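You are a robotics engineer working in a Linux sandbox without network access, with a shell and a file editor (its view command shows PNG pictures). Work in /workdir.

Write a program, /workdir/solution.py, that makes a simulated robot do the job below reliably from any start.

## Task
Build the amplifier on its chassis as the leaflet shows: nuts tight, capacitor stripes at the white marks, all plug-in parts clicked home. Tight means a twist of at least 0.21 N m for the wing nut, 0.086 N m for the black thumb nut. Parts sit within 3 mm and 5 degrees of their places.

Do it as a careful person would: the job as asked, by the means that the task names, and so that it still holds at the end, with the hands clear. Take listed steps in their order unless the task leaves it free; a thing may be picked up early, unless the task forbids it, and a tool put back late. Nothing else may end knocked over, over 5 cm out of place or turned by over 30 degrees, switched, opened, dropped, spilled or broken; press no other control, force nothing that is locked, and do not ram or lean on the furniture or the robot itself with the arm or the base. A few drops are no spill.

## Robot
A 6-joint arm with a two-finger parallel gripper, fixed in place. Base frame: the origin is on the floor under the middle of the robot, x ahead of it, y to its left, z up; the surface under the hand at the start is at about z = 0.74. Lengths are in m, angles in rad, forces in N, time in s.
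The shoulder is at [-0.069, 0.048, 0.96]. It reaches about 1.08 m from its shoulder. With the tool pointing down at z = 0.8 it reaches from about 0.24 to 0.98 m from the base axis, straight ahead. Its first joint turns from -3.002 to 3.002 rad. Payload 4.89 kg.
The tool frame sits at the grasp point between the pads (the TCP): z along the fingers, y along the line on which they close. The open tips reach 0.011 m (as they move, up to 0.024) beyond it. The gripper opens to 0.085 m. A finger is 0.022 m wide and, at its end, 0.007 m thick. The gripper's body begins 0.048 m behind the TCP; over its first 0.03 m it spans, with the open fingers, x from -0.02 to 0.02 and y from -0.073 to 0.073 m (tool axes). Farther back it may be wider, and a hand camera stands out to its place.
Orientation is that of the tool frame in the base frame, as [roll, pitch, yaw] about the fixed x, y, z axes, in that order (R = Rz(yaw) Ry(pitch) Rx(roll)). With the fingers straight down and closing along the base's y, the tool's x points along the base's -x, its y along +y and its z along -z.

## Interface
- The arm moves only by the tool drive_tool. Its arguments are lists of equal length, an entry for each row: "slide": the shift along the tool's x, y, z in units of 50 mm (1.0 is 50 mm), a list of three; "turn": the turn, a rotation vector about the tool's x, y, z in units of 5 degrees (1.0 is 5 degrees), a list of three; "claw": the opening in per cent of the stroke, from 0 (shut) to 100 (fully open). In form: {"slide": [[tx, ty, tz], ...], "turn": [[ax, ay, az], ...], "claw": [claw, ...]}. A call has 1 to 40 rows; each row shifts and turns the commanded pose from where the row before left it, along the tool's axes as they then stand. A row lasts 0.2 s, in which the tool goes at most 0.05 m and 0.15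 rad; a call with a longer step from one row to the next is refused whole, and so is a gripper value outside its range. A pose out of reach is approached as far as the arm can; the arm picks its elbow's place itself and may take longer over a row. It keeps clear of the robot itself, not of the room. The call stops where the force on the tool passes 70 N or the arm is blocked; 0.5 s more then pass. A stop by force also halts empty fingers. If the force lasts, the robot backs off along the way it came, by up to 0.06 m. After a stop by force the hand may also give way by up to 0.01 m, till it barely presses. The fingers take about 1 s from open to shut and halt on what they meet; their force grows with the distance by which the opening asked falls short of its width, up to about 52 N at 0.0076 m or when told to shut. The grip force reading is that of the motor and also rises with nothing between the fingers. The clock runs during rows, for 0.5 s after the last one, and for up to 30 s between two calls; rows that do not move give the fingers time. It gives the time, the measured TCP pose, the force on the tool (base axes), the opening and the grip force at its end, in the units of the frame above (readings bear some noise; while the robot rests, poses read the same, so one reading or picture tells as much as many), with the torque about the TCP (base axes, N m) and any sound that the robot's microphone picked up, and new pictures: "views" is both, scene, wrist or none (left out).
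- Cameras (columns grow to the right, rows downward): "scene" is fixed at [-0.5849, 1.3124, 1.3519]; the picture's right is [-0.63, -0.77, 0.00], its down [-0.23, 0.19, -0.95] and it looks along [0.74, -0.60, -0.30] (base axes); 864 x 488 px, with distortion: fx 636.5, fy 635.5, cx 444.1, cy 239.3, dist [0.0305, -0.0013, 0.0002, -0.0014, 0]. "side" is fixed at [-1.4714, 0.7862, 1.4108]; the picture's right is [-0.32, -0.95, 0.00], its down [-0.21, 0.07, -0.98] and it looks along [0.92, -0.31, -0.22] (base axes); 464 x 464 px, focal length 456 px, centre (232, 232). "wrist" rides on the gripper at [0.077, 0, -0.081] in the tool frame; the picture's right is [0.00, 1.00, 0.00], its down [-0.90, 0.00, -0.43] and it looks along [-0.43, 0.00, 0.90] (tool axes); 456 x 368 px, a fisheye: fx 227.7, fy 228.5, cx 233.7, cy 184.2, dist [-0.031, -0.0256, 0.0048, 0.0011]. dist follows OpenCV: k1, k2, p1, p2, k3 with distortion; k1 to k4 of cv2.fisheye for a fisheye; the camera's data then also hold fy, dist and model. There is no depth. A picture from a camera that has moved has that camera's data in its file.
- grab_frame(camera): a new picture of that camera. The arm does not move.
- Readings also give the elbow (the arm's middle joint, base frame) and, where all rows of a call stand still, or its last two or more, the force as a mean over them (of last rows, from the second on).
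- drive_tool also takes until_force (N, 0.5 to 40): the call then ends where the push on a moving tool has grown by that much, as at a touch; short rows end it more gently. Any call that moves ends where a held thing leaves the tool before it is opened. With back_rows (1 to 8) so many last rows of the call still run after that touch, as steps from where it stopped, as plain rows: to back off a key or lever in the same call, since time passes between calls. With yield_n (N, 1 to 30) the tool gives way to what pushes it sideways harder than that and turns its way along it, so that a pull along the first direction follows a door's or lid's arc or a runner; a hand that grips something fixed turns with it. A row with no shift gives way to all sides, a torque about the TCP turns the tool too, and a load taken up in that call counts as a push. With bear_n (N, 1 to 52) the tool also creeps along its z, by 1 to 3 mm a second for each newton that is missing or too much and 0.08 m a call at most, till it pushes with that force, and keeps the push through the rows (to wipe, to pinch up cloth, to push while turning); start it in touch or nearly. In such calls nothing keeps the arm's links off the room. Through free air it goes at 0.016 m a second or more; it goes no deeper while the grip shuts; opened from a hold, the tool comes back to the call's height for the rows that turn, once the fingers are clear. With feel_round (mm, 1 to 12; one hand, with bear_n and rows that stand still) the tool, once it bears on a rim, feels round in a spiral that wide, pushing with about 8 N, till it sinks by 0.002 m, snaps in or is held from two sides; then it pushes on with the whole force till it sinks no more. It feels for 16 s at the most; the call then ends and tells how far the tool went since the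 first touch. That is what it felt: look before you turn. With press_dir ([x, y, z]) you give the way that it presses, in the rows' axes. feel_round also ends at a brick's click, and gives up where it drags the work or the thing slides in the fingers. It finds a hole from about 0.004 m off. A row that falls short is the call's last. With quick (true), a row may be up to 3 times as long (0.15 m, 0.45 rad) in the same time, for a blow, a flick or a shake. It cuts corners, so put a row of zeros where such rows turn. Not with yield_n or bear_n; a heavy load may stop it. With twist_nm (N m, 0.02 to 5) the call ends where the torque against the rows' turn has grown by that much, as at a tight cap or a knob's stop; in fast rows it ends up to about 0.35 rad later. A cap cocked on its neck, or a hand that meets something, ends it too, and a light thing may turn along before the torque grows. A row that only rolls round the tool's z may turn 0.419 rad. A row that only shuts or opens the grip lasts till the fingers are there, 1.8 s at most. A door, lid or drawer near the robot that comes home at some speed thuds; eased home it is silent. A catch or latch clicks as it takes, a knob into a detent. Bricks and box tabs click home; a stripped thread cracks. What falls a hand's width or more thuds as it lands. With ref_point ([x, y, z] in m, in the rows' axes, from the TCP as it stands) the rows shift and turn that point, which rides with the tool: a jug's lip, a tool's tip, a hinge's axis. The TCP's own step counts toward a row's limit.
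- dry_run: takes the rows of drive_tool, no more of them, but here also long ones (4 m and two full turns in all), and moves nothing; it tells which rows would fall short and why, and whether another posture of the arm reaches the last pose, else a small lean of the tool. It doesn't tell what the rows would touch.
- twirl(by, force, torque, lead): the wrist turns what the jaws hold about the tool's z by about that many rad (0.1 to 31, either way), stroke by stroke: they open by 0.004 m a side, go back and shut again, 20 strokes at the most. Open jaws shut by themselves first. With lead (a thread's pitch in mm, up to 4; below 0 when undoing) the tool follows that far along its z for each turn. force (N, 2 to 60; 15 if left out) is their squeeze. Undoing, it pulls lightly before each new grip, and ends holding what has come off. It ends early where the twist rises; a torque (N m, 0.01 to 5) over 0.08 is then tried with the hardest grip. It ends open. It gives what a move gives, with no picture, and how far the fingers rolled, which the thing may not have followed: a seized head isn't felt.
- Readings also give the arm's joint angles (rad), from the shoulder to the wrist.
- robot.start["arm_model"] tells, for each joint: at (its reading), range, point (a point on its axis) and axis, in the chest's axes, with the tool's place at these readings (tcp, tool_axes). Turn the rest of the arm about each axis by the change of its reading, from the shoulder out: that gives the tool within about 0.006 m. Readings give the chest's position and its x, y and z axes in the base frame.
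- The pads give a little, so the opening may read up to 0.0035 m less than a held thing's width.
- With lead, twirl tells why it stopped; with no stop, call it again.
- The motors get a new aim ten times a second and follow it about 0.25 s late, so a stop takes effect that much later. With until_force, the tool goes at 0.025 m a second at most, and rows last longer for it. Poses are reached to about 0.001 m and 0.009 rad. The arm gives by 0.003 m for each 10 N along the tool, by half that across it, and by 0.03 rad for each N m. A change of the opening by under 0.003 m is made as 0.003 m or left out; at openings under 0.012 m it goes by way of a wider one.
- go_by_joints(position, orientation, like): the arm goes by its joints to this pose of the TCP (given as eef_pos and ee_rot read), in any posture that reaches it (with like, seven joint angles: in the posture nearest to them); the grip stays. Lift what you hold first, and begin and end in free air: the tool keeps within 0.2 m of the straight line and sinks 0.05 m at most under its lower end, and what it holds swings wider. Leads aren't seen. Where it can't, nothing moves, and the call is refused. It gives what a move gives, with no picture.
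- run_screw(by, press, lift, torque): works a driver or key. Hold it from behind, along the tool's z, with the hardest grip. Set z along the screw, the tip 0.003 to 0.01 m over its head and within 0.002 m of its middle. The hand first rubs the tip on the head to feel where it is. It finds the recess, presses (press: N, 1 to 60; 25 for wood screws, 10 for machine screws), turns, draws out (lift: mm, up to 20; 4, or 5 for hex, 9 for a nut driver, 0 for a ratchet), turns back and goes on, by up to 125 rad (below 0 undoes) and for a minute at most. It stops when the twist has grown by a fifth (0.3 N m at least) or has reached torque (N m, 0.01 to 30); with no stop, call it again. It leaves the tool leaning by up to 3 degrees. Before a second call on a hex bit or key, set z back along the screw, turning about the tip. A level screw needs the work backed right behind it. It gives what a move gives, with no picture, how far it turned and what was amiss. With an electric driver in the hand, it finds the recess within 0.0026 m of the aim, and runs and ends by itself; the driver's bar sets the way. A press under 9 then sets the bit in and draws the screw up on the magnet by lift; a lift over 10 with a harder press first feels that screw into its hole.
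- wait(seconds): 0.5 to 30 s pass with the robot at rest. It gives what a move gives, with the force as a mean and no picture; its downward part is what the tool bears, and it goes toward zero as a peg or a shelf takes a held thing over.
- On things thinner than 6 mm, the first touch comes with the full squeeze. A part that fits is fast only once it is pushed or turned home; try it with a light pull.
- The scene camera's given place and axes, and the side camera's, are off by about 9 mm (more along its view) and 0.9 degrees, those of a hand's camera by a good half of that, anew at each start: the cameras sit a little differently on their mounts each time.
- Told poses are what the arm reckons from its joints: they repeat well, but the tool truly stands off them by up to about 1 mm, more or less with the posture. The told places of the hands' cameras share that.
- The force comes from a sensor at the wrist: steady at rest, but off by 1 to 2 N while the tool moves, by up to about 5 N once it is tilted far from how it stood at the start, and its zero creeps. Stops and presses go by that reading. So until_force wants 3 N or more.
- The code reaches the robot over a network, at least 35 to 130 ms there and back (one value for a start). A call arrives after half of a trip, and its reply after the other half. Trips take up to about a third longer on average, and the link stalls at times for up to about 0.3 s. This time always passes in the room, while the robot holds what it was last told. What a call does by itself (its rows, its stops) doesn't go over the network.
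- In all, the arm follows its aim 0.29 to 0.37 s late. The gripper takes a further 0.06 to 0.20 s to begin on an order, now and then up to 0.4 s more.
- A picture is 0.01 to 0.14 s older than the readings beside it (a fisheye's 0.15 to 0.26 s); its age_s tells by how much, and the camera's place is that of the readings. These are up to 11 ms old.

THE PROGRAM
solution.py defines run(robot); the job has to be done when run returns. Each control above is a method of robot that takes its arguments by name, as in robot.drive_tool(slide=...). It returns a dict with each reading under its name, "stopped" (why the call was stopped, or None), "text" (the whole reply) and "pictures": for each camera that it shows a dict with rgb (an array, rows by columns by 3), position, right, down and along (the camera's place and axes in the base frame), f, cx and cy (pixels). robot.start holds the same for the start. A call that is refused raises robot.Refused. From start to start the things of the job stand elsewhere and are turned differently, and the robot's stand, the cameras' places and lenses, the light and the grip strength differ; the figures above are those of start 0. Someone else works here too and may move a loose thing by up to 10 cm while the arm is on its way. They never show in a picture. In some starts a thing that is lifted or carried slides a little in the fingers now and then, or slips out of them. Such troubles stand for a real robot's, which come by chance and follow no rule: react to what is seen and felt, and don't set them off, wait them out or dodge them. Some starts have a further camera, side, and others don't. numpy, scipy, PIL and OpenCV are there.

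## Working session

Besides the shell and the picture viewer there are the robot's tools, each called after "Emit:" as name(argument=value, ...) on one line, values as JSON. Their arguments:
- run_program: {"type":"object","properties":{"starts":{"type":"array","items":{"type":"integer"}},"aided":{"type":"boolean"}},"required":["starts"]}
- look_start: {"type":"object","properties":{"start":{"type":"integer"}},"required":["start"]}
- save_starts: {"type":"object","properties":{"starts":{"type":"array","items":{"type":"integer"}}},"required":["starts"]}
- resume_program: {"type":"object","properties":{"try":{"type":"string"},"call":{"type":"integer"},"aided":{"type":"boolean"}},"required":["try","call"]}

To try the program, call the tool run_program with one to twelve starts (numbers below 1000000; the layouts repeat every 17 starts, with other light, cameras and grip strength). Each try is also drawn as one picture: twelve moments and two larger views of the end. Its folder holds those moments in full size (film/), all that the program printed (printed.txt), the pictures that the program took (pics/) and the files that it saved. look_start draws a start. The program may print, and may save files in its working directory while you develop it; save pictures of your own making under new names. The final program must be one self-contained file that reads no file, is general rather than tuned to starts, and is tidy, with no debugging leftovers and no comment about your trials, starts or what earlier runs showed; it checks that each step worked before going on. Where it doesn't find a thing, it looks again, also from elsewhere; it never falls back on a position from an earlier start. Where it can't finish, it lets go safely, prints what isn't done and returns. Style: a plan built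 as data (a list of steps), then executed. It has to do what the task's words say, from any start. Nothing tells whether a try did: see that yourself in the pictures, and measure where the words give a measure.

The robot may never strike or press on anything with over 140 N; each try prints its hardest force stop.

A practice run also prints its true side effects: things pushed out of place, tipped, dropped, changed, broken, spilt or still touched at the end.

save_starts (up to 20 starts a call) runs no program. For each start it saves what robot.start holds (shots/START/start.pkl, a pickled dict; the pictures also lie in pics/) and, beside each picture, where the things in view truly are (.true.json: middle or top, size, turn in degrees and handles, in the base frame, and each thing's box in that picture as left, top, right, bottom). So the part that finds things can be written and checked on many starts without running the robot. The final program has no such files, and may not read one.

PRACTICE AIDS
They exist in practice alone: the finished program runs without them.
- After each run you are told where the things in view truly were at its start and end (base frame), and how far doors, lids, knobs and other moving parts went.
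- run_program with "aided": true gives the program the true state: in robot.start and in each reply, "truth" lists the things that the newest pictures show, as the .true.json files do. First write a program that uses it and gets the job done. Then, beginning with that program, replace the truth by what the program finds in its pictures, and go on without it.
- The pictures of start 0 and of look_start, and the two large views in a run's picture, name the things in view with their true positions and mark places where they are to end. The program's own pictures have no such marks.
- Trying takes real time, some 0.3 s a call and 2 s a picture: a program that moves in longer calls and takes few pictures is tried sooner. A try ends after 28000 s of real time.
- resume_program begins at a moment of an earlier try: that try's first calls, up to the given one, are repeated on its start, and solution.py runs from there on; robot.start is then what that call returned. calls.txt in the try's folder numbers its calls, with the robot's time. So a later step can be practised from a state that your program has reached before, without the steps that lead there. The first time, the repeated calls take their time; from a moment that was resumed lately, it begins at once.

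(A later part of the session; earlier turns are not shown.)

```bash
cd /workdir; cat src/p30*.py
```

```text
# ---------------------------------------------------------------- the kit (millimetres)

UPRIGHT, INVERTED = np.eye(4), turn(math.pi * X)
X_UP, X_DOWN = turn(-90 * DEG * Y), turn(90 * DEG * Y)
Y_UP, Y_DOWN = turn(90 * DEG * X), turn(-90 * DEG * X)
SPINS = 24


class Grip:
    """Two opposite faces of a part: the axis through them, their distance and their extent.

    The pads must cover the least share of that extent. A grip with a cost is a makeshift for a
    part that lies far off or close to another.
    """

    def __init__(self, axis, width, corner, opposite, least=0.25, cost=0.0):
        self.axis, self.width, self.least, self.cost = axis, width * MM, least, cost
        steps = [np.linspace(a, b, 1 if a == b else 7) for a, b in zip(corner, opposite)]
        self.patch = np.array(list(itertools.product(*steps))) * MM


@dataclass(eq=False)
class Kind:
    """A part's frame has its origin under its middle and z along the way it is put on.

    colours: the paints to look out for; stances: the ways it can rest; twins: how many turns about
    z leave it the same; two_ended: so does turning it over; cylinder: it can be gripped from all
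    round; rests: how high over the bench it may be laid out; sure: the merit that close views of
    it must reach; squeeze: how far under its width the fingers are told to shut; tilts: the angles
    about x (degrees) from which it rights itself; tumbles: more ways it can rest after a fall;
    cradled: what it rests on is as wide as itself, so the fingers have to stay over that.
    """
    name: str
    colours: str
    solids: list
    grips: list = ()
    stances: tuple = (UPRIGHT,)
    twins: int = 1
    two_ended: bool = False
    cylinder: bool = False
    rests: tuple = (0.0,)
    sure: float = 0.5
    squeeze: float = 0.01
    tilts: tuple = (0,)
    tumbles: tuple = ()
    cradled: bool = False

    def __post_init__(self):
        self.corners = np.vstack([solid.corners for solid in self.solids])
        self.middle = (self.corners.min(0) + self.corners.max(0)) / 2
        self.radius = lengths(self.corners - self.middle).max()
        self.skin = np.vstack([solid.edges(np.ones(3), 0.014)[0] for solid in self.solids])

    def middle_at(self, pose):
        return carry(pose, self.middle)

    def lowest(self, pose):
        return carry(pose, self.corners)[:, 2].min()

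    def highest(self, pose):
        return carry(pose, self.corners)[:, 2].max()

    def resting(self, orientation, place, level):
        """The pose with this orientation whose middle is over a place and that rests on a level."""
        pose = shift(*-self.middle_at(orientation)) @ orientation
        return shift(place[0], place[1], level - self.lowest(pose)) @ pose

    def turned_over(self, pose):
        return pose @ turned_about(UPRIGHT, self.middle * Z, math.pi * X)

    def same_as(self, pose):
        """All poses in which the part fills the same place."""
        ends = [pose] + [self.turned_over(pose)] * self.two_ended
        return [end @ turn(k * math.tau / self.twins * Z) for end in ends for k in range(self.twins)]


DARK, PALE = 'black navy', 'steel grey white fins paper chassis'
STUDS = [(x, y) for x in (-96, 96) for y in (-61, 61)]
BOARD_X, BOLT_X = 47, -118
WING_OUTLINE = np.array([(1.2, 5), (8.7, 5), (15.8, 11), (15.6, 16), (6, 16)])
STRIPE = [(5.8, -2.65), (11.7, -4.7), (12.5, 0), (11.7, 4.7), (5.8, 2.65)]
STRIPE_TOP = 40.2
POTS = (-20, 5, 30)

CHASSIS = Kind('chassis', 'chassis', [
    Solid('chassis', (323, 163), (4, 8.2), sharp=False),
    Solid('chassis', (323.8, 3), (4, 38.7), (0, 80.7)),
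    Solid('chassis', (323.8, 3), (4, 17.2), (0, -80.7)),
    *[Solid('chassis', (3, 158.4), (4, 17.2), (x, 0)) for x in (-160.4, 160.4)],
    *[Solid('brass', 9.3, (8, 20), (BOARD_X + x, y)) for x, y in STUDS],
    *[Solid('steel', 3.5, (20, 27.5), (BOARD_X + x, y)) for x, y in STUDS],
    Solid('steel', 3.2, (8, 53), (BOLT_X, 0)),
    *[Solid(paint, 9.4, (82.2, 93.8), (27.9, 50 + 24 * k), axis=1)
      for k, paint in enumerate(('red', 'black', 'red', 'black'))]])
PAD = Kind('rubber pad', DARK, [Solid('black', 56, (0, 4), bore=6.3)], [Grip(Y, 56, (0, 0, 0), (0, 0, 4))],
           twins=SPINS, two_ended=True, cylinder=True, rests=(0.02, 0.0), sure=0.7, squeeze=0.006)
RING = Kind('ring transformer', 'orange red', [
    Solid('orange', 57.5, (0.6, 29.3), bore=10, sharp=False), Solid('black', 23.4, (0, 29.9), bore=7.6)],
    [Grip(Y, 57.5, (0, 0, 8), (0, 0, 22))], twins=SPINS, two_ended=True, cylinder=True)
DISC = Kind('clamp disc', PALE, [Solid('steel', 48, (0, 4), bore=6.2)], [Grip(Y, 48, (0, 0, 0), (0, 0, 4))],
            twins=SPINS, two_ended=True, cylinder=True, rests=(0.02, 0.0), squeeze=0.006)
WING_NUT = Kind('wing nut', PALE, [
    Solid('steel', 12, (0, 9), bore=4), Solid('steel', WING_OUTLINE, (-1.75, 1.75), axis=1),
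    Solid('steel', WING_OUTLINE[::-1] * (1, -1), (-1.75, 1.75), axis=1)],
    [Grip(X, 32, (0, -4, 11.5), (0, 4, 15.5), least=0.7),
     Grip(X, 32, (0, -1.5, 11.5), (0, 1.5, 15.5), least=0.5, cost=2),
     Grip(Z, 16, (-8, -1.5, 8), (8, 1.5, 8), least=0.8, cost=2),
     Grip(Y, 3.5, (-8, 0, 11), (8, 0, 16), least=0.6, cost=2)],
    (*[Y_UP @ turn(roll * DEG * Z) for roll in (0, -16, 16)], UPRIGHT),
    twins=2, sure=0.36, tilts=(0, -15, 15), tumbles=(turn(124 * DEG * X), INVERTED))
BOARD = Kind('main board', 'green', [
    Solid('green', (210, 140), (0, 2)),
    *[Solid('black', 32, (2, 10), (-15, y), bore=26) for y in (-40, 40)],
    *[Solid('white', (5, 10), (2, 10), (3, y)) for y in (-40, 40)],
    Solid('fins', (20, 12), (2, 26), (-15, 0)),
    Solid('black', (36, 20), (2, 8), (-66, 28), bore=(30, 14)),
    Solid('black', (38, 38), (2, 5), (-66, -30)),
    *[Solid('steel', size, (5, top), (-66 + end * x, fuse + y)) for end in (-1, 1) for fuse in (-41, -19)
      for size, top, x, y in (((6, 2.9), 12.3, 13, -5.2), ((6, 2.9), 12.3, 13, 5.2),
                              ((6, 6.5), 9, 13, 0), ((2.2, 7.2), 11.9, 17.8, 0))],
    *[Solid('white', (10, 48), (2, 10), (x, 30), bore=(3, 41)) for x in (30, 68)],
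    *[Solid('white', (15, 29), (2, 7), (x, -34), bore=(9, 23)) for x in (22, 74)]],
    [Grip(Y, 12, (-25, 0, 10), (-5, 0, 26)), Grip(X, 20, (-15, -6, 10), (-15, 6, 26))])
THUMB_NUT = Kind('thumb nut', DARK, [
    Solid('black', 8.8, (0, 8.4), bore=4.3), Solid('black', 15.2, (8.4, 18.6)),
    Solid('black', 13.2, (18.6, 20), bore=4.3)],
    [Grip(Y, 15.6, (0, 0, 8.5), (0, 0, 20)), Grip(Z, 20, (-3, -3, 10), (3, 3, 10), cost=2)],
    (X_UP, UPRIGHT, INVERTED), twins=SPINS, cylinder=True, sure=0.77)
FUSE = Kind('fuse', PALE, [
    Solid('white', 5.8, (6.7, 25.3)), Solid('steel', 6.2, (0, 6.7)), Solid('steel', 6.2, (25.3, 32))],
    [Grip(Z, 32, (-2, -2, 16), (2, 2, 16)), Grip(Y, 6, (-2, 0, 14), (2, 0, 18), cost=2)], (X_UP,),
    twins=SPINS, two_ended=True, cylinder=True, rests=(0.01, 0.0), squeeze=0.005, cradled=True)
RELAY = Kind('relay', 'blue', [Solid('black', (28.8, 12.8), (0, 3.5)), Solid('blue', (28.3, 12), (3.5, 26.3))],
             [Grip(X, 29, (0, -6, 8), (0, 6, 27)), Grip(Y, 13, (-10, 0, 8), (10, 0, 27)),
              Grip(Z, 26.6, (-8, -5, 13.3), (8, 5, 13.3), cost=2)],
             (Y_UP, UPRIGHT, X_UP, INVERTED), twins=2)
COVER = Kind('fuse cover', 'yellow gold', [Solid('yellow', (44.8, 44.8), (0, 18.4))],
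             [Grip(Y, 45, (-10, 0, 4), (10, 0, 19))], twins=4, tumbles=(X_UP, INVERTED))
CAPACITOR = Kind('capacitor', f'{DARK} {PALE}', [
    Solid('navy', 23.9, (0, 39)), Solid('navy', 25, (4, 4.01), sharp=False),
    Solid('white', STRIPE, (1.5, STRIPE_TOP))],
    [Grip(Y, 24.4, (0, 0, 10), (0, 0, 40)), Grip(Z, 40, (-6, -6, 20), (6, 6, 20), cost=2)],
    (X_UP, UPRIGHT, INVERTED), cylinder=True)
CARD = Kind('amplifier card', f'red gold {PALE}', [
    Solid('gold', (2, 40.3), (0.1, 8.6)), Solid('red', (2, 50.1), (8.6, 43.6)),
    Solid('fins', (3, 38.2), (15.6, 43.5), (2.5, 0)), Solid('black', (2.6, 16), (20, 36), (-2.3, 0)),
    *[Solid('fins', (6.6, 1.4), (15.6, 43.5), (7.3, 4.6 * k), sharp=abs(k) == 4) for k in range(-4, 5)]],
    [Grip(Y, 38, (4, 0, 20), (10.5, 0, 40)), Grip(Y, 50, (-1, 0, 20), (1, 0, 40), cost=2),
     Grip(Z, 43.6, (-1, -8, 21.8), (1, 8, 21.8), cost=2)], (X_UP, X_DOWN))
CONTROL = Kind('control board', 'blue', [
    Solid('blue', (80, 30), (9, 11)), Solid('yellow', (7, 22), (11, 21), (-35, 0)),
    *[Solid('black', (8, 22), (0, 9), (x, 0)) for x in (-26, 26)],
    *[Solid('steel', (13, 13), (11, 18.4), (x, 0)) for x in POTS],
    *[Solid('steel', 6, (18.4, 31), (x, 0)) for x in POTS]],
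    [Grip(Y, 13, (-1, 0, 12.5), (11, 0, 18.4)), Grip(X, 6, (5, 0, 20), (5, 0, 31), cost=2),
     Grip(X, 80, (0, -12, 10), (0, 12, 10), cost=2)],
    tilts=(0, -30, 30), tumbles=tuple(turn(roll * DEG * X) for roll in (-124, -68, 68, 124)))
GREY_KNOB, ORANGE_KNOB = (
    Kind(f'{paint} knob', colours,
         [Solid(paint, 15.6, (0, 10.4), bore=6.4), Solid(paint, 14.4, (10.4, 14.9))],
         [Grip(Y, 16, (0, 0, 2), (0, 0, 12)), Grip(Z, 15, (-4, -4, 7.5), (4, 4, 7.5), cost=2)],
         twins=SPINS, cylinder=True, tilts=(0, 15, 30), tumbles=(X_UP, INVERTED))
    for paint, colours in (('grey', f'navy {PALE}'), ('orange', 'orange red')))

CARD_RACK = Kind('card rack', 'wood', [
    Solid('wood', (90, 64), (0, 8)),
    *[Solid('wood', (9.6, 48.5), (8, 16), (x, 0), bore=(3, 42)) for x in (-27.5, 17.5)],
    *[Solid('wood', (6, 24), (8, 24), (x, 0)) for x in (-19.7, 25.3)]])
LEAFLET = Kind('leaflet', 'paper', [Solid('paper', [(0, 0), (190, 0), (146, 265)], (-212, 212), axis=0)])
```

```bash
cd /workdir; cat src/p20*.py src/p40*.py
```

```text
# ---------------------------------------------------------------- pictures

class Lens:
    """What all pictures of the hand camera share: its told place on the tool, and its error."""

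    def __init__(self):
        self.told_in_tool, self.readings = CAMERA_IN_TOOL, 0
        self.error = np.eye(4)

    def note(self, tool, told):
        """Averages the told place over the readings, which are noisy."""
        self.readings += 1
        offset = as_six(inverse(tool @ self.told_in_tool) @ told)
        self.told_in_tool = self.told_in_tool @ nudge(offset / self.readings)


class View:
    """A picture of the hand camera. earlier is a view from the same place to compare it with."""

    def __init__(self, picture, lens, gap):
        self.lens, self.gap = lens, gap
        self.raw = np.asarray(picture['rgb'])
        self.focal = np.array([picture['f'], picture.get('fy', picture['f'])])
        self.centre = np.array([picture['cx'], picture['cy']])
        self.bend = np.r_[np.asarray(picture['dist'])[3::-1], 1.0]
        axes = np.array([picture[name] for name in ('right', 'down', 'along')], float).T
        self.told = shift(*picture['position'])
        self.told[:3, :3] = Rotation.from_matrix(axes).as_matrix()
        self.tint = self.bench_colour() / COLOURS[BENCH]
        self.images, self.paints, self.earlier = {}, None, None

    def bench_colour(self):
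        """How the lit wood of the bench comes out in this picture."""
        colours = cv2.blur(self.raw, (3, 3))[:260:3, ::3].reshape(-1, 3) + 1.0
        red, green, blue = colours.T
        wood = colours[(red > 60) & (np.abs(green / red - 0.85) < 0.13)
                       & (np.abs(blue / green - 0.76) < 0.16)]
        if len(wood) < 100:
            return COLOURS[BENCH]
        return np.median(wood[wood[:, 0] > 0.9 * np.median(wood[:, 0])], axis=0)

    @property
    def pose(self):
        return self.told @ self.lens.error

    @property
    def tool(self):
        return self.told @ inverse(self.lens.told_in_tool)

    @property
    def eye(self):
        return place_of(self.pose)

    def image(self, scale=1):
        """The picture in neutral light, smoothed for reading it at every scale-th pixel."""
        if scale not in self.images:
            sigma = math.hypot(0.45, 0.8 * math.sqrt(scale ** 2 - 1))
            self.images[scale] = cv2.GaussianBlur(np.float32(self.raw / self.tint), (0, 0), sigma)
        return self.images[scale]

    def project(self, local):
        radius = np.hypot(local[..., 0], local[..., 1])
        angle = np.arctan2(radius, local[..., 2])
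        bent = angle * np.polyval(self.bend, np.minimum(angle, 1.4) ** 2) / np.maximum(radius, 1e-9)
        return self.centre + self.focal * local[..., :2] * bent[..., None]

    def pixels(self, points):
        return self.project(carry(inverse(self.pose), points))

    def rays(self, pixels):
        flat = (pixels - self.centre) / self.focal
        bent = angle = np.maximum(np.linalg.norm(flat, axis=-1, keepdims=True), 1e-9)
        for _ in range(6):
            angle = bent / np.polyval(self.bend, np.minimum(angle, 1.4) ** 2)
        return np.concatenate([flat / bent * np.sin(angle), np.cos(angle)], -1) @ self.pose[:3, :3].T

    def on_level(self, pixels, height):
        ways = self.rays(np.asarray(pixels, float))
        return self.eye + ways * (height - self.eye[2]) / np.minimum(ways[..., 2:], -1e-3)

    def shows(self, pixels, margin=5):
        """Which pixels lie in the lens's circle and clear of the gripper's body."""
        rows, columns = self.raw.shape[:2]
        u, v = pixels[..., 0], pixels[..., 1]
        aside = np.abs(u - self.centre[0])
        return ((np.minimum(u, v) > margin) & (u < columns - margin) & (v < rows - 45 - margin)
                & (lengths(pixels - self.centre) < 0.96 * self.focal[0] - margin)
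                & ((v < 268 - margin) | (aside < 1050 * self.gap - 5)))

    def sample(self, pixels, scale=1):
        grid = pixels.astype(np.float32)
        return cv2.remap(self.image(scale), grid[..., 0], grid[..., 1], cv2.INTER_CUBIC,
                         borderMode=cv2.BORDER_REPLICATE)


# ---------------------------------------------------------------- fitting models to pictures

TAPS = np.arange(-3.0, 3.1)
FINE_TAPS = np.arange(-4.75, 4.8, 0.5)
APART = np.abs(FINE_TAPS[:, None] - FINE_TAPS)
BLUR = np.exp(-0.5 * ((TAPS[:, None] - FINE_TAPS) / 0.8) ** 2)
BLUR /= BLUR.sum(1, keepdims=True)
GRAIN = np.eye(3 * len(TAPS)) * 3.0 ** 2
MIDDLING = np.tile(0.7 * COLOURS[BENCH], len(TAPS))
ANYTHING = GRAIN + np.kron(BLUR @ np.exp(-APART / 25) @ BLUR.T, 55 ** 2 + np.eye(3) * 22 ** 2)


def appearance(scene, eye, ways):
    """The colour, paint and face that a scene shows along each of some rays."""
    _, paint, face, normal = trace(scene, eye, ways.reshape(-1, 3))
    colour = COLOURS[paint] * (0.68 + 0.32 * np.maximum(normal[:, 2:], 0))
    return colour.reshape(ways.shape), paint.reshape(ways.shape[:-1]), face.reshape(ways.shape[:-1])


def log_density(error, covariance):
    misfit = ((error @ np.linalg.inv(covariance)) * error).sum(-1)
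    return (-0.5 * (8 + error.shape[-1]) * np.log1p(misfit / 8)
            - 0.5 * np.linalg.slogdet(covariance)[1][..., None])


def profile_odds(seen, colour, paint, face):
    """The log-likelihood of the colours seen across edges, given how a scene appears there."""
    alike = (face[:, :, None] == face[:, None, :]) * np.exp(-0.5 * (APART / 12) ** 2)
    cover = GRAIN + np.kron(BLUR @ alike @ BLUR.T, np.eye(3) * 7 ** 2)
    for change in (0.3 * colour, np.repeat(GLOSS[paint][..., None], 3, -1)):
        effect = np.einsum('tf,nfc->ntcf', BLUR, change).reshape(len(colour), len(GRAIN), -1)
        cover += effect @ alike @ effect.transpose(0, 2, 1)
    return log_density(seen - (BLUR @ colour).reshape(len(colour), 1, -1), cover)


class Edges:
    """How well a view bears out a model's edges, for each shift across each of them.

    The colours across an edge are taken as a Gaussian process around the model's colours, which
    lets every face vary in shade and gloss. The evidence is its odds against an arbitrary picture
    and, if strict, also against the scene without the model.
    """

    def __init__(self, view, solids, pose, around=(), scale=1, reach=3, spacing=3.5, strict=False):
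        self.view = view
        eye = view.eye
        step = spacing * scale * length(place_of(pose) - eye) / view.focal[0]
        found = [s.edges(carry(inverse(pose), eye), step) for s in solids if s.sharp]
        points, ways = np.vstack([f[0] for f in found]), np.vstack([f[1] for f in found])
        world = carry(pose, points)
        pixels = view.pixels(world)
        along = view.pixels(carry(pose, points + ways * MM)) - pixels
        across = unit(along) @ [[0, 1], [-1, 0]]
        scene = [(solids, pose), (finger_solids(view.gap), view.tool), *around]
        far = lengths(world - eye)
        keep = np.flatnonzero(view.shows(pixels) & (lengths(along) * far > 0.07))
        keep = keep[trace(scene, eye, unit(world[keep] - eye))[0] > far[keep] - 0.3 * MM]
        taps = view.rays(pixels[keep, None] + across[keep, None] * FINE_TAPS[:, None] * scale)
        looks = [appearance(some, eye, taps) for some in (scene, scene[1:])[:1 + strict]]
        _, paint, face = looks[0]
        half = len(FINE_TAPS) // 2
        good = (face[:, half - 1] != face[:, half]) & ~(paint[:, 3:-3] == HAND).any(1)
        keep = keep[good]
        self.points, self.pixels, self.across = points[keep], pixels[keep], across[keep]
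        self.shifts = np.arange(-reach, reach + 0.1, 0.5) * scale
        self.scale = scale
        self.evidence = np.zeros((0, len(self.shifts)))
        if len(keep):
            seen = self.profiles(reach)
            own, *rivals = (profile_odds(seen, *(part[good] for part in look)) for look in looks)
            self.evidence = own - np.max([log_density(seen - MIDDLING, ANYTHING), *rivals], 0)

    def profiles(self, reach):
        """The picture's colours across each edge point, for each shift."""
        offsets = np.arange(TAPS[0] - reach, TAPS[-1] + reach + 0.1, 0.5) * self.scale
        line = self.view.sample(self.pixels[:, None] + self.across[:, None] * offsets[:, None], self.scale)
        windows = np.arange(len(self.shifts))[:, None] + 2 * np.arange(len(TAPS))
        return line[:, windows].reshape(len(line), len(self.shifts), -1)

    def support(self, shifts):
        """The bounded evidence of every edge point at these shifts (points along the last axis)."""
        index = np.rint((shifts - self.shifts[0]) / (0.5 * self.scale)).astype(int)
        index = np.clip(index, 0, len(self.shifts) - 1)
        return np.tanh(self.evidence / 8)[np.arange(len(self.evidence)), index]

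    def score(self):
        return float(self.support(np.zeros(len(self.evidence))).sum() / (len(self.evidence) + 3))

    def best_slide(self):
        """The shift of the whole model in the picture that fits best, and its score."""
        steps = self.shifts[::2]
        slides = np.array([s for s in itertools.product(steps, steps) if length(s) <= steps[-1]])
        scores = self.support(slides @ self.across.T).sum(1) / (len(self.evidence) + 3)
        return slides[scores.argmax()], float(scores.max())

    def matches(self, predicted, slack):
        """The likeliest shift of each edge point near the predicted one, and its weight."""
        rows = np.arange(len(self.evidence))
        pull = 0.5 * ((self.shifts - predicted[:, None]) / (slack * self.scale)) ** 2
        best = np.clip((self.evidence - pull).argmax(1), 1, len(self.shifts) - 2)
        before, peak, after = (self.evidence[rows, best + k] for k in (-1, 0, 1))
        bend = np.maximum(2 * peak - before - after, 1e-6)
        within = np.clip((after - before) / (2 * bend), -1, 1)
        weight = bend / (bend + 1.5) / (1 + np.exp(-np.clip(peak / 2, -20, 20)))
        return self.shifts[best] + within * 0.5 * self.scale, weight * (np.abs(within) < 1)

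    def predicted(self, camera_from_model):
        moved = self.view.project(carry(camera_from_model, self.points)) - self.pixels
        return (moved * self.across).sum(1)


def settle(edge_sets, poses_for, leeway, values=None):
    """The values for which poses_for(values), one pose of the model in each view's camera frame,
    fits the edges best. leeway is how far each value is expected to lie from zero."""
    leeway = np.asarray(leeway, float)
    values = np.zeros(len(leeway)) if values is None else values

    def predict(trial):
        return [e.predicted(pose) for e, pose in zip(edge_sets, poses_for(trial))]

    scale = np.concatenate([np.full(len(e.points), e.scale) for e in edge_sets])
    base = np.concatenate(predict(values))
    slopes = np.array([(np.concatenate(predict(values + 1e-5 * axis)) - base) / 1e-5
                       for axis in np.eye(len(values))]).T / scale[:, None]
    for slack in (2.0, 1.2, 0.8, 0.5, 0.4, 0.4):
        predicted = predict(values)
        found = [e.matches(p, slack) for e, p in zip(edge_sets, predicted)]
        error = (np.concatenate([f[0] for f in found]) - np.concatenate(predicted)) / scale
        weight = np.concatenate([f[1] for f in found]) / (1 + (error / slack) ** 2) / 0.6 ** 2
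        normal = slopes.T @ (slopes * weight[:, None]) + np.diag(leeway ** -2)
        values = values + np.linalg.solve(normal, slopes.T @ (weight * error) - values / leeway ** 2)
    return values


def moved(pose, values, pivot, axes=np.eye(3)):
    """The pose, shifted and turned about a point by six values along some axes."""
    return shift(*axes @ values[:3]) @ turned_about(pose, pivot, axes @ values[3:])


def middle_of(solids):
    corners = np.vstack([solid.corners for solid in solids])
    return (corners.min(0) + corners.max(0)) / 2


ON_LEVEL = (0.01, 0.01, 1e-6, 1e-6, 1e-6, 0.3)
ASKEW = (0.01, 0.01, 0.004, 0.15, 0.15, 0.3)
COARSE_TO_FINE = ((2, 3), (1, 3), (1, 2))
WIDE_TO_FINE = ((3, 4), *COARSE_TO_FINE)


def fit_pose(views, solids, pose, leeway=ON_LEVEL, around=(), stages=COARSE_TO_FINE, axes=np.eye(3),
             strict=False):
    """The pose near the given one that fits the views best, and its score from -1 to 1."""
    pivot, values = carry(pose, middle_of(solids)), np.zeros(6)

    def poses_for(trial):
        return [inverse(view.pose) @ moved(pose, trial, pivot, axes) for view in views]

    for scale, reach in stages:
        edges = [Edges(view, solids, moved(pose, values, pivot, axes), around, scale, reach,
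                       strict=strict) for view in views]
        values = settle(edges, poses_for, leeway, values)
    support = np.concatenate([e.support(e.predicted(p)) for e, p in zip(edges, poses_for(values))])
    return moved(pose, values, pivot, axes), float(support.sum() / (len(support) + 3))


def slid_into_place(view, solids, pose, around=(), scale=2, reach=5):
    """The pose after the level shift that fits the view best, and its score."""
    slide, score = Edges(view, solids, pose, around, scale, reach, spacing=2.5).best_slide()
    middle = carry(pose, middle_of(solids))
    return shift(*view.on_level(view.pixels(middle) + slide, middle[2]) - middle) @ pose, score


def fit_lens(lens, sightings):
    """Finds where the camera truly sits from (views, solids, pose) of things that stand still.

    Returns the things' poses.
    """
    poses = [pose for _, _, pose in sightings]
    leeway = [0.005] * 3 + [0.02] * 3 + [0.01, 0.01, 0.005, 1e-6, 1e-6, 0.1] * len(poses)
    pairs = [(k, view) for k, (views, _, _) in enumerate(sightings) for view in views]
    for scale, reach in ((2, 4), (1.5, 3), (1, 3), (1, 2)):
        def things(trial):
            return [moved(pose, trial[6 * k + 6:6 * k + 12], place_of(pose))
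                    for k, pose in enumerate(poses)]

        def poses_for(trial):
            placed, error = things(trial), lens.error @ nudge(trial[:6])
            return [inverse(view.told @ error) @ placed[k] for k, view in pairs]

        values = settle([Edges(view, sightings[k][1], poses[k], (), scale, reach, spacing=5)
                         for k, view in pairs], poses_for, leeway)
        poses, lens.error = things(values), lens.error @ nudge(values[:6])
    return poses
# ---------------------------------------------------------------- the arm

STRAIGHT_DOWN = np.diag([-1.0, 1.0, -1.0, 1.0])
AIM_STEP = np.array([0.6 * MM] * 3 + [0.006] * 3)


def pointing_down(point, yaw, lean=0.0):
    """The tool at a point, its camera behind it as seen along yaw, its tips leaning forward."""
    return shift(*point) @ turn(yaw * Z) @ STRAIGHT_DOWN @ turn(-lean * Y)


class Kinematics:
    """The six joints, elbow up, with the lengths of the robot's own arm model."""

    def __init__(self, start):
        model = start['arm_model']
        points, axes = np.array(model['point']), np.array(model['axis'])
        side = axes[1]
        flat = points - np.outer(points @ side, side)
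        self.base = points[0] + start['chest position']
        self.upper, self.fore = length(flat[3] - flat[1]), length(flat[4] - flat[3])
        self.elbow_aside, self.aside = (points[[3, 5]] - points[0]) @ side
        self.wrist = (points[6] - points[5]) @ -axes[5]
        self.hand = (np.array(model['tcp']) - points[5]) @ axes[6]
        self.limits = np.array([r for r in model['range'] if r[0] < r[1]])

    def joints(self, pose, spare=0.03):
        """The joint angles for a pose of the tool, or None where it is out of reach."""
        along = pose[:3, 2]
        centre = place_of(pose) - self.hand * along - self.base
        if length(centre[:2]) < self.aside + 0.1:
            return None
        first = heading(centre) - math.asin(self.aside / length(centre[:2]))
        out = np.array([math.cos(first), math.sin(first), 0])
        side = np.cross(Z, out)
        axis = unit(np.cross(along, side))
        root = centre - self.wrist * axis
        far, high = root @ out, root[2]
        cosine = (far ** 2 + high ** 2 - self.upper ** 2 - self.fore ** 2) / (2 * self.upper * self.fore)
        if abs(cosine) > (0.985 if spare > 0 else 0.9995):
            return None
        third = math.acos(cosine)
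        second = math.atan2(far, high) - math.atan2(self.fore * math.sin(third),
                                                    self.upper + self.fore * cosine)
        angles = np.array([first, second, third, second + third + math.atan2(axis[2], axis @ out),
                           math.acos(np.clip(along @ side, -1, 1)),
                           math.atan2(along @ np.cross(pose[:3, 0], axis), -axis @ pose[:3, 0])])
        inside = (angles > self.limits[:, 0] + spare) & (angles < self.limits[:, 1] - spare)
        return angles if inside.all() else None

    def chain(self, angles):
        """The elbow, the forearm's end, both wrist joints, and the tool's pose."""
        first, second, third, fourth, fifth, sixth = angles
        out = np.array([math.cos(first), math.sin(first), 0])
        side = np.cross(Z, out)
        elbow = (self.base + self.elbow_aside * side
                 + self.upper * (math.sin(second) * out + math.cos(second) * Z))
        end = elbow + self.fore * (math.sin(second + third) * out + math.cos(second + third) * Z)
        root = end + (self.aside - self.elbow_aside) * side
        pitch = fourth - second - third
        axis = math.cos(pitch) * out + math.sin(pitch) * Z
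        centre = root + self.wrist * axis
        along = math.cos(fifth) * side + math.sin(fifth) * np.cross(side, axis)
        across = -math.cos(sixth) * axis - math.sin(sixth) * np.cross(along, axis)
        pose = shift(*(centre + self.hand * along))
        pose[:3, :3] = np.array([across, np.cross(along, across), along]).T
        return np.array([elbow, end, root, centre]), pose

    def raised(self, angles, height):
        """The posture after lifting the tool from the shoulder, if the height is above zero."""
        swing = max(0, height) / length((self.chain(angles)[0][2] - self.base)[:2])
        return angles - swing * np.array([0, 1, 0, 1, 0, 0])

    @staticmethod
    def between(first, last, per_row=1):
        """Postures on the way from one to another, so many for each row that it takes."""
        rows = 1 + int(np.abs((last - first) / [0.045, 0.045, 0.08, 0.12, 0.12, 0.12]).max())
        return np.linspace(first, last, rows * per_row + 1)[1:]


class Arm:
    """Drives the tool through poses in the base frame and keeps the newest readings."""

    def __init__(self, robot):
        self.robot = robot
        self.kinematics = Kinematics(robot.start)
        self.lens = Lens()
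        self.heard, self.lost = '', False
        self.note(robot.start)
        self.aim = self.pose
        self.claw = min(100.0, 100 * self.gap / STROKE)

    def note(self, reply):
        self.reply = reply
        self.pose = shift(*reply['eef_pos'])
        self.pose[:3, :3] = Rotation.from_euler('xyz', reply['ee_rot']).as_matrix()
        self.gap = reply['finger_gap']
        self.force = np.array(reply.get('mean force', reply['ft_force']))
        self.twist = float(np.array(reply['torque']) @ -self.pose[:3, 2])
        self.heard += reply.get('heard') or ''
        self.stopped = reply['stopped']
        self.lost = self.lost or 'left the tool' in (self.stopped or '')

    def call(self, control, **arguments):
        try:
            self.note(control(**arguments))
        except self.robot.Refused as refusal:
            raise Setback(f'the robot refused a move: {refusal}') from refusal

    def follow(self, poses, pace=0.045, rest=0, loaded=False, **options):
        """Goes through the poses by at most pace per row, then rests for some rows.

        Returns whether it got through. The rows count from the commanded pose, which the tool
        follows only to a step; unless it is loaded, the readings correct what is known of it.
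        """
        rows, last = [], self.aim
        for pose in poses:
            move = as_six(inverse(last) @ pose)
            count = 1 + int(max(length(move[:3]) / pace, length(move[3:]) / (3.1 * pace)))
            stations = [last @ nudge(move * k / count) for k in range(count + 1)]
            rows += [as_six(inverse(a) @ b) for a, b in zip(stations, stations[1:])]
            last = pose
        rows = np.array(rows + [np.zeros(6)] * rest)
        for first in range(0, len(rows), 40):
            some = rows[first:first + 40]
            self.call(self.robot.drive_tool, slide=(some[:, :3] / 0.05).tolist(),
                      turn=(some[:, 3:] / (5 * DEG)).tolist(), claw=[self.claw] * len(some),
                      views='none', **options)
            if self.stopped:
                self.aim = self.pose
                return False
        self.aim = self.pose if 'bear_n' in options or 'yield_n' in options else last
        if rest and not loaded:
            self.aim = self.pose @ nudge(np.clip(as_six(inverse(self.pose) @ self.aim),
                                                 -AIM_STEP, AIM_STEP))
        return True

    def go_exactly(self, pose):
        """A short way through the air by the joints, which the rows' steps do not blur."""
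        angles = Rotation.from_matrix(pose[:3, :3]).as_euler('xyz')
        self.call(self.robot.go_by_joints, position=place_of(pose).tolist(), orientation=angles.tolist(),
                  like=list(self.reply['joint angles']))
        self.aim = self.pose if self.stopped else pose

    def grip(self, gap):
        self.claw, self.lost = float(np.clip(100 * gap / STROKE, 0, 100)), False
        self.follow([], rest=1, loaded=True)

    def steady_twist(self):
        twists = []
        for _ in range(5):
            self.follow([], rest=1, loaded=True)
            twists.append(self.twist)
        return float(np.mean(twists))

    def look(self):
        view = View(self.robot.grab_frame(camera='wrist')['pictures']['wrist'], self.lens, self.gap)
        self.lens.note(self.pose, view.told)
        return view
```

```bash
cd /workdir; cat src/p50*.py
```

```text
# ---------------------------------------------------------------- telling paints apart

def likelihoods(view, colours):
    """The log-likelihood of every paint (last axis) for a view's colours, over an unknown one's."""
    result = np.empty(colours.shape[:-1] + (len(COLOURS),), np.float32)
    burnt_out = (colours * view.tint > 247) @ [1, 2, 4]
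    for pattern in np.unique(burnt_out):
        where = burnt_out == pattern
        some, doubt = colours[where], np.diag([4.5 + 14 * (pattern >> k & 1) for k in range(3)]) ** 2
        for k, colour in enumerate(0.9 * COLOURS):
            cover = 0.27 ** 2 * np.outer(colour, colour) + GLOSS[k] ** 2 + doubt
            misfit = (((some - colour) @ np.linalg.inv(cover)) * (some - colour)).sum(-1)
            result[where, k] = 13 - 4.5 * np.log1p(misfit / 6) - 0.5 * np.linalg.slogdet(cover)[1]
    return result


def likeliest_paints(view):
    """For every pixel its paint's number; -1 for an unknown one, HAND where nothing shows."""
    if view.paints is None:
        odds = likelihoods(view, view.image())
        view.paints = np.where(odds.max(-1) > -0.5, odds.argmax(-1), -1)
        view.paints[view.paints == HAND] = BLACK
        bench = cv2.morphologyEx(np.uint8(view.paints == BENCH), cv2.MORPH_OPEN, np.ones((3, 3)))
        _, labels, stats, _ = cv2.connectedComponentsWithStats(bench, connectivity=4)
        view.paints[(view.paints == BENCH) & ((stats[labels, cv2.CC_STAT_AREA] < 1500) | (bench == 0))] = -1
        pixels = np.mgrid[:odds.shape[1], :odds.shape[0]].T
        fingers = trace([(finger_solids(view.gap), view.tool)], view.eye,
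                        view.rays(pixels[::2, ::2].reshape(-1, 2)))[1] == HAND
        fingers = cv2.resize(np.uint8(fingers.reshape(pixels[::2, ::2].shape[:2])), odds.shape[1::-1])
        view.paints[~view.shows(pixels) | (cv2.dilate(fingers, np.ones((19, 19))) > 0)] = HAND
    return view.paints


def paints_at(view, points):
    paints = likeliest_paints(view)
    pixels = np.clip(np.rint(view.pixels(points)).astype(int), 0, np.array(paints.shape[::-1]) - 1)
    return paints[pixels[..., 1], pixels[..., 0]]


def paint_numbers(names):
    return [PAINT_NAMES.index(name) for name in names.split()]


# ---------------------------------------------------------------- recognising parts

CELL = 0.002


class Window:
    """The pixels of a view around a point, in which a thing of some radius is sought."""

    def __init__(self, view, point, radius, reach, around=()):
        self.view = view
        per_metre = view.focal[0] / length(point - view.eye)
        self.step = max(0.8, radius * per_metre / (18 if radius < 0.1 else 36))
        self.reach = int(reach * per_metre / self.step + 1)
        half = int(1.1 * radius * per_metre / self.step + 4) + self.reach
        pixels = view.pixels(point) + self.step * np.mgrid[-half:half + 1, -half:half + 1].T
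        inner = (slice(self.reach, -self.reach),) * 2
        ways = view.rays(pixels)
        self.ways = ways[inner]
        hand = (finger_solids(view.gap), view.tool)
        behind = trace([hand, *around], view.eye, ways.reshape(-1, 3))[1].reshape(ways.shape[:2])
        shown = view.shows(pixels, 2) & (cv2.dilate(np.uint8(behind == HAND), np.ones((3, 3))) == 0)
        odds = likelihoods(view, view.sample(pixels, 1 if self.step < 2 else 2))
        self.paints = 1 / (1 + np.exp(np.maximum(odds.max(-1, keepdims=True), 0) - odds - 2))
        self.ground = np.maximum(np.take_along_axis(self.paints, behind[..., None], -1)[..., 0],
                                 self.paints[..., [BENCH, WOOD]].max(-1))
        self.paints[~shown], self.ground[~shown] = 0.4, 0.7
        self.bare = np.float32(behind == BENCH)

    def match(self, kind, pose):
        """How alike the kind looks here, from 0 to 1, and the pose slid to where it does most."""
        depth, paint, _, _ = trace([(kind.solids, pose)], self.view.eye, self.ways.reshape(-1, 3))
        paint = np.where(np.isfinite(depth), paint, -1).reshape(self.ways.shape[:2])
        body = np.uint8(paint >= 0)
        if not body.any() or body.all():
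            return 0.0, pose

        def mean(picture, mask):
            return cv2.matchTemplate(np.ascontiguousarray(picture), np.float32(mask / mask.sum()),
                                     cv2.TM_CCORR)

        masks = {k: paint == k for k in np.unique(paint) if k >= 0}
        weights = {k: mask.sum() ** 0.6 for k, mask in masks.items()}
        inside = sum(weights[k] * mean(self.paints[..., k], mask) for k, mask in masks.items())
        own = self.paints[..., list(masks)].max(-1)
        outside = mean(np.maximum(self.ground * (1 - 0.6 * own * self.bare), 0.6 * (1 - own)),
                       cv2.dilate(body, np.ones((7, 7))) > body)
        scores = inside / sum(weights.values()) * outside
        cell = np.array(np.unravel_index(scores.argmax(), scores.shape))
        middle = kind.middle_at(pose)
        there = self.view.pixels(middle) + (cell[::-1] - self.reach) * self.step
        return float(scores.max()), shift(*self.view.on_level(there, middle[2]) - middle) @ pose


def orientations(kind, stances, step=15):
    """A kind's orientations on a level, as far as they look different."""
    for stance in stances:
        upright, level = abs(stance[2, 2]) > 0.99, abs(stance[2, 2]) < 0.01
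        for yaw in np.arange(0, 360 / (kind.twins if upright else 1 + (level and kind.two_ended)), step):
            yield turn(yaw * DEG * Z) @ stance


def tumbled(kind):
    """Stances all round, for a part that may lean on something. The main board is too broad to tip over."""
    tilts = (10, 20) if kind is BOARD else range(0, 91 if kind.two_ended else 181, 30)
    for tilt in tilts:
        count = 1 if tilt in (0, 180) else 12 if 60 <= tilt <= 120 else 8
        for spin in np.arange(0, 360 / kind.twins, 360 / count):
            yield turn(tilt * DEG * Y) @ turn(spin * DEG * Z)


def recognise(views, kind, point, level, reach, around=(), stances=None):
    """The score and pose of a kind that rests on a level, about where the first view sees a point.

    The first view proposes poses, and all views judge them.
    """
    view = views[0]
    window = Window(view, point, kind.radius, reach, around)
    found = []
    for orientation in orientations(kind, stances or kind.stances):
        height = kind.middle_at(kind.resting(orientation, point, level))[2]
        place = view.on_level(view.pixels(point), height)
        found.append(window.match(kind, kind.resting(orientation, place, level)))
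    found.sort(key=lambda match: -match[0])
    others = [Window(other, kind.middle_at(found[0][1]), 1.2 * kind.radius, 2 * MM, around)
              for other in views[1:]]
    return max(((np.mean([score] + [other.match(kind, pose)[0] for other in others]), pose)
                for score, pose in found[:12]), key=lambda match: match[0])


def borne_out(views, kind, pose, leeway, around):
    """The pose near a guess that fits best, and its merit where false looks are likely."""
    pose, fit = fit_pose(views, kind.solids, pose, leeway, around, WIDE_TO_FINE, strict=True)
    windows = [Window(view, kind.middle_at(pose), kind.radius, MM, around) for view in views]
    return fit + np.mean([window.match(kind, pose)[0] for window in windows]), pose


def by_stripe(views, pose):
    """A capacitor's pose, spun and perhaps turned over to where views show its stripe on its top."""
    angles = np.arange(120) * 3 * DEG
    ways = np.c_[np.cos(angles), np.sin(angles), 0 * angles]
    ring = (np.multiply.outer((7.5, 8.5, 9.5), ways) + STRIPE_TOP * Z) * MM
    options = []
    for end in (pose, CAPACITOR.turned_over(pose)):
        points = carry(end, ring)
        lights = [view.sample(view.pixels(points)).mean((0, 2)) for view in views
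                  if unit(view.eye - points[0, 0]) @ end[:3, 2] > 0.25]
        if not lights:
            options.append((0.0, end))
            continue
        light = np.mean([light - np.median(light) for light in lights], 0)
        sectors = (ways @ ways.T > math.cos(20 * DEG)) @ light / 13
        white = (ways @ ways[sectors.argmax()] > 0.7) * np.clip(2 * light / (sectors.max() + 1) - 0.5, 0, 1)
        options.append((sectors.max() - 25, end @ turn(heading(white @ ways) * Z)))
    return max(options, key=lambda option: option[0])[1]


def best_views(views, point, count):
    """The nearest views that show a point well."""
    ring = point + 0.012 * np.array([X, -X, Y, -Y])
    good = [view for view in views if (paints_at(view, ring) != HAND).all()]
    return sorted(good, key=lambda view: length(view.eye - point))[:count]


def patches(view, kind, level):
    """The middles of a view's patches that have a kind's colours and could be of its size."""
    mask = np.isin(likeliest_paints(view), paint_numbers(kind.colours))
    _, _, stats, centres = cv2.connectedComponentsWithStats(np.uint8(mask))
    for (*_, wide, high, area), centre in zip(stats[1:], centres[1:]):
        point = view.on_level(centre, level + kind.middle[2])
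        far = length(point - view.eye)
        across = 2 * kind.radius * view.focal[0] / far
        if (view.eye[2] - level > 0.6 * far and area > max(6, 0.04 * across ** 2)
                and max(wide, high) < 1.4 * across + 4):
            yield point


def changes(view, kind, level, newer=()):
    """The points where something other than wood has turned up since the earlier view.

    newer are models of things that are known to have come since.
    """
    cells = cells_under(view, level + kind.middle[2])
    old, new = (either.sample(either.pixels(cells), 1.5) for either in (view.earlier, view))
    paints = paints_at(view, cells)
    shown = (paints != HAND) & (paints_at(view.earlier, cells) != HAND)
    new *= np.median(old[shown] / (new[shown] + 1), 0)
    slack = 5 + 0.06 * old + 0.15 * cv2.morphologyEx(old, cv2.MORPH_GRADIENT, np.ones((3, 3)))
    changed = shown & (np.abs(new - old) > slack).any(-1) & ~np.isin(paints, (BENCH, WOOD))
    changed[changed] = np.isinf(trace(newer, view.eye, unit(cells[changed] - view.eye))[0])
    return cells[peaks(changed, kind)]


def cells_under(view, height):
    return level_cells(shift(*view.eye[:2], height), (-0.25, -0.25), (0.25, 0.25), CELL)


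def peaks(marked, kind):
    """The cells round which marked ones gather to about a kind's size."""
    share = cv2.GaussianBlur(np.float32(marked), (0, 0), 0.4 * kind.radius / CELL)
    return (share > 0.12) & (share == cv2.dilate(share, np.ones((int(kind.radius / CELL),) * 2)))


def sightings(views, kind, level, wanted, around=(), hints=patches, stances=None):
    """Scores and poses, best first, of what looks like a kind at the points that are wanted."""
    tried, found = [], []
    for point, view in sorted(((point, view) for view in views for point in hints(view, kind, level)
                               if wanted(point)), key=lambda pair: length(pair[0] - pair[1].eye)):
        if all(length((point - other)[:2]) > 0.7 * kind.radius + 0.004 for other in tried):
            tried.append(point)
            judges = [view] + [other for other in best_views(views, point, 3) if other is not view]
            found.append(recognise(judges[:3], kind, point, level, 0.5 * kind.radius, around, stances))
    return sorted(found, key=lambda match: -match[0])


# ---------------------------------------------------------------- big things, seen from above

def level_cells(frame, low, high, pitch):
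    xs, ys = (np.arange(a, b, pitch) for a, b in zip(low, high))
    return carry(frame, np.stack([*np.meshgrid(xs, ys), np.zeros((len(ys), len(xs)))], -1))


def best_oblong(filled, bare, pitch, half, yaws, open_back=False):
    """The score, cell and yaw of the oblong that is best filled and has a bare rim round it."""
    reach = int((length(half) + 0.03) / pitch)
    offsets = np.mgrid[-reach:reach + 1, -reach:reach + 1].T * pitch
    found = []
    for yaw in yaws:
        local = offsets @ turn(yaw * Z)[:2, :2]
        beyond = (np.abs(local) - half).max(-1)
        rim = (beyond > 0.003) & (beyond < 0.025) & (local[..., 1] < (half[1] if open_back else 1))
        inside, rim = np.float32((beyond < 0) / (beyond < 0).sum()), np.float32(rim / rim.sum())
        score = (cv2.filter2D(np.float32(filled), -1, inside - rim)
                 * np.minimum(1, 2 * cv2.filter2D(np.float32(bare), -1, rim)))
        found.append((score.max(), np.unravel_index(score.argmax(), score.shape), yaw))
    return max(found)


def chassis_guess(view):
    """Where a view shows a blue-grey oblong of the chassis's size with wood round it, or None."""
    cells = level_cells(shift(*view.eye[:2], BENCH_HEIGHT + 0.012), (-0.65, -0.65), (0.65, 0.65), 0.005)
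    paints = paints_at(view, cells)
    score, cell, yaw = best_oblong(np.isin(paints, paint_numbers('chassis grey steel navy blue fins')),
                                   paints == BENCH, 0.005, (0.162, 0.082), np.arange(60) * 3 * DEG)
    return shift(*cells[cell][:2], BENCH_HEIGHT) @ turn(yaw * Z) if score > 0.45 else None


def fit_chassis(view, guess):
    stages = ((4, 5), (3, 4), (2, 3))
    return max((fit_pose([view], CHASSIS.solids, guess @ turn(yaw * Z), (0.03, 0.03) + ON_LEVEL[2:],
                         (), stages) for yaw in (0, math.pi)), key=lambda fit: fit[1])


class Relief:
    """How high unknown things may stand on the bench: all space that no view shows to be empty."""

    LOW, HIGH, PITCH = np.array([-0.85, -0.5]), np.array([0.9, 0.65]), 0.005

    def __init__(self, views, frame):
        self.frame = frame
        self.cells = level_cells(frame, self.LOW, self.HIGH, self.PITCH)
        paints = np.array([paints_at(view, self.cells) for view in views])
        seen, bare = (paints != HAND).sum(0), (paints == BENCH).sum(0)
        self.bare = bare > 0.2 * seen
        wide = cv2.morphologyEx(np.uint8(self.bare), cv2.MORPH_OPEN, np.ones((9, 9)))
        self.bench = cv2.fillConvexPoly(0 * wide, cv2.convexHull(cv2.findNonZero(wide)), 1) > 0
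        covered = np.uint8(self.bench & ~self.bare & (seen > 1))
        standing = cv2.morphologyEx(covered, cv2.MORPH_OPEN, np.ones((3, 3))) > 0
        self.heights = np.zeros(standing.shape, np.float32)
        for height in np.arange(0.01, 0.31, 0.01):
            self.heights[standing] = height
            paints = np.array([paints_at(view, self.cells[standing] + height * Z) for view in views])
            standing[standing] = (paints == BENCH).sum(0) < np.clip((paints != HAND).sum(0) / 3, 1, 2)

    def leaflet(self):
        """The pose of the leaflet that stands behind the frame's origin, or None."""
        behind = np.abs(carry(inverse(self.frame), self.cells)[..., 0]) < 0.45
        score, cell, yaw = best_oblong((self.heights > 0) & behind, self.bare, self.PITCH,
                                       (0.212, 0.07), np.arange(-40, 41, 1.5) * DEG, open_back=True)
        pose = self.frame @ turn(yaw * Z)
        pose[:3, 3] = self.cells[cell]
        return pose @ shift(0, -0.07, 0) if score > 0.65 else None

    def leave_out(self, kind, pose, margin):
        """Forgets what stands where a thing with its own model does, down to what it rests on."""
        corners = np.int32(np.rint(self.index(carry(pose, kind.corners))))
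        mask = cv2.fillConvexPoly(np.zeros(self.heights.shape, np.uint8), cv2.convexHull(corners), 1)
        near = cv2.dilate(mask, np.ones((2 * int(margin / self.PITCH) + 1,) * 2)) > 0
        self.heights[near] = np.minimum(self.heights[near], max(0, kind.lowest(pose) - self.frame[2, 3] - 0.003))

    def index(self, points):
        return (carry(inverse(self.frame), points)[..., :2] - self.LOW) / self.PITCH

    def at(self, picture, points):
        cells = np.clip(np.rint(self.index(points)).astype(int), 0, np.array(picture.shape[::-1]) - 1)
        return picture[cells[..., 1], cells[..., 0]]
```

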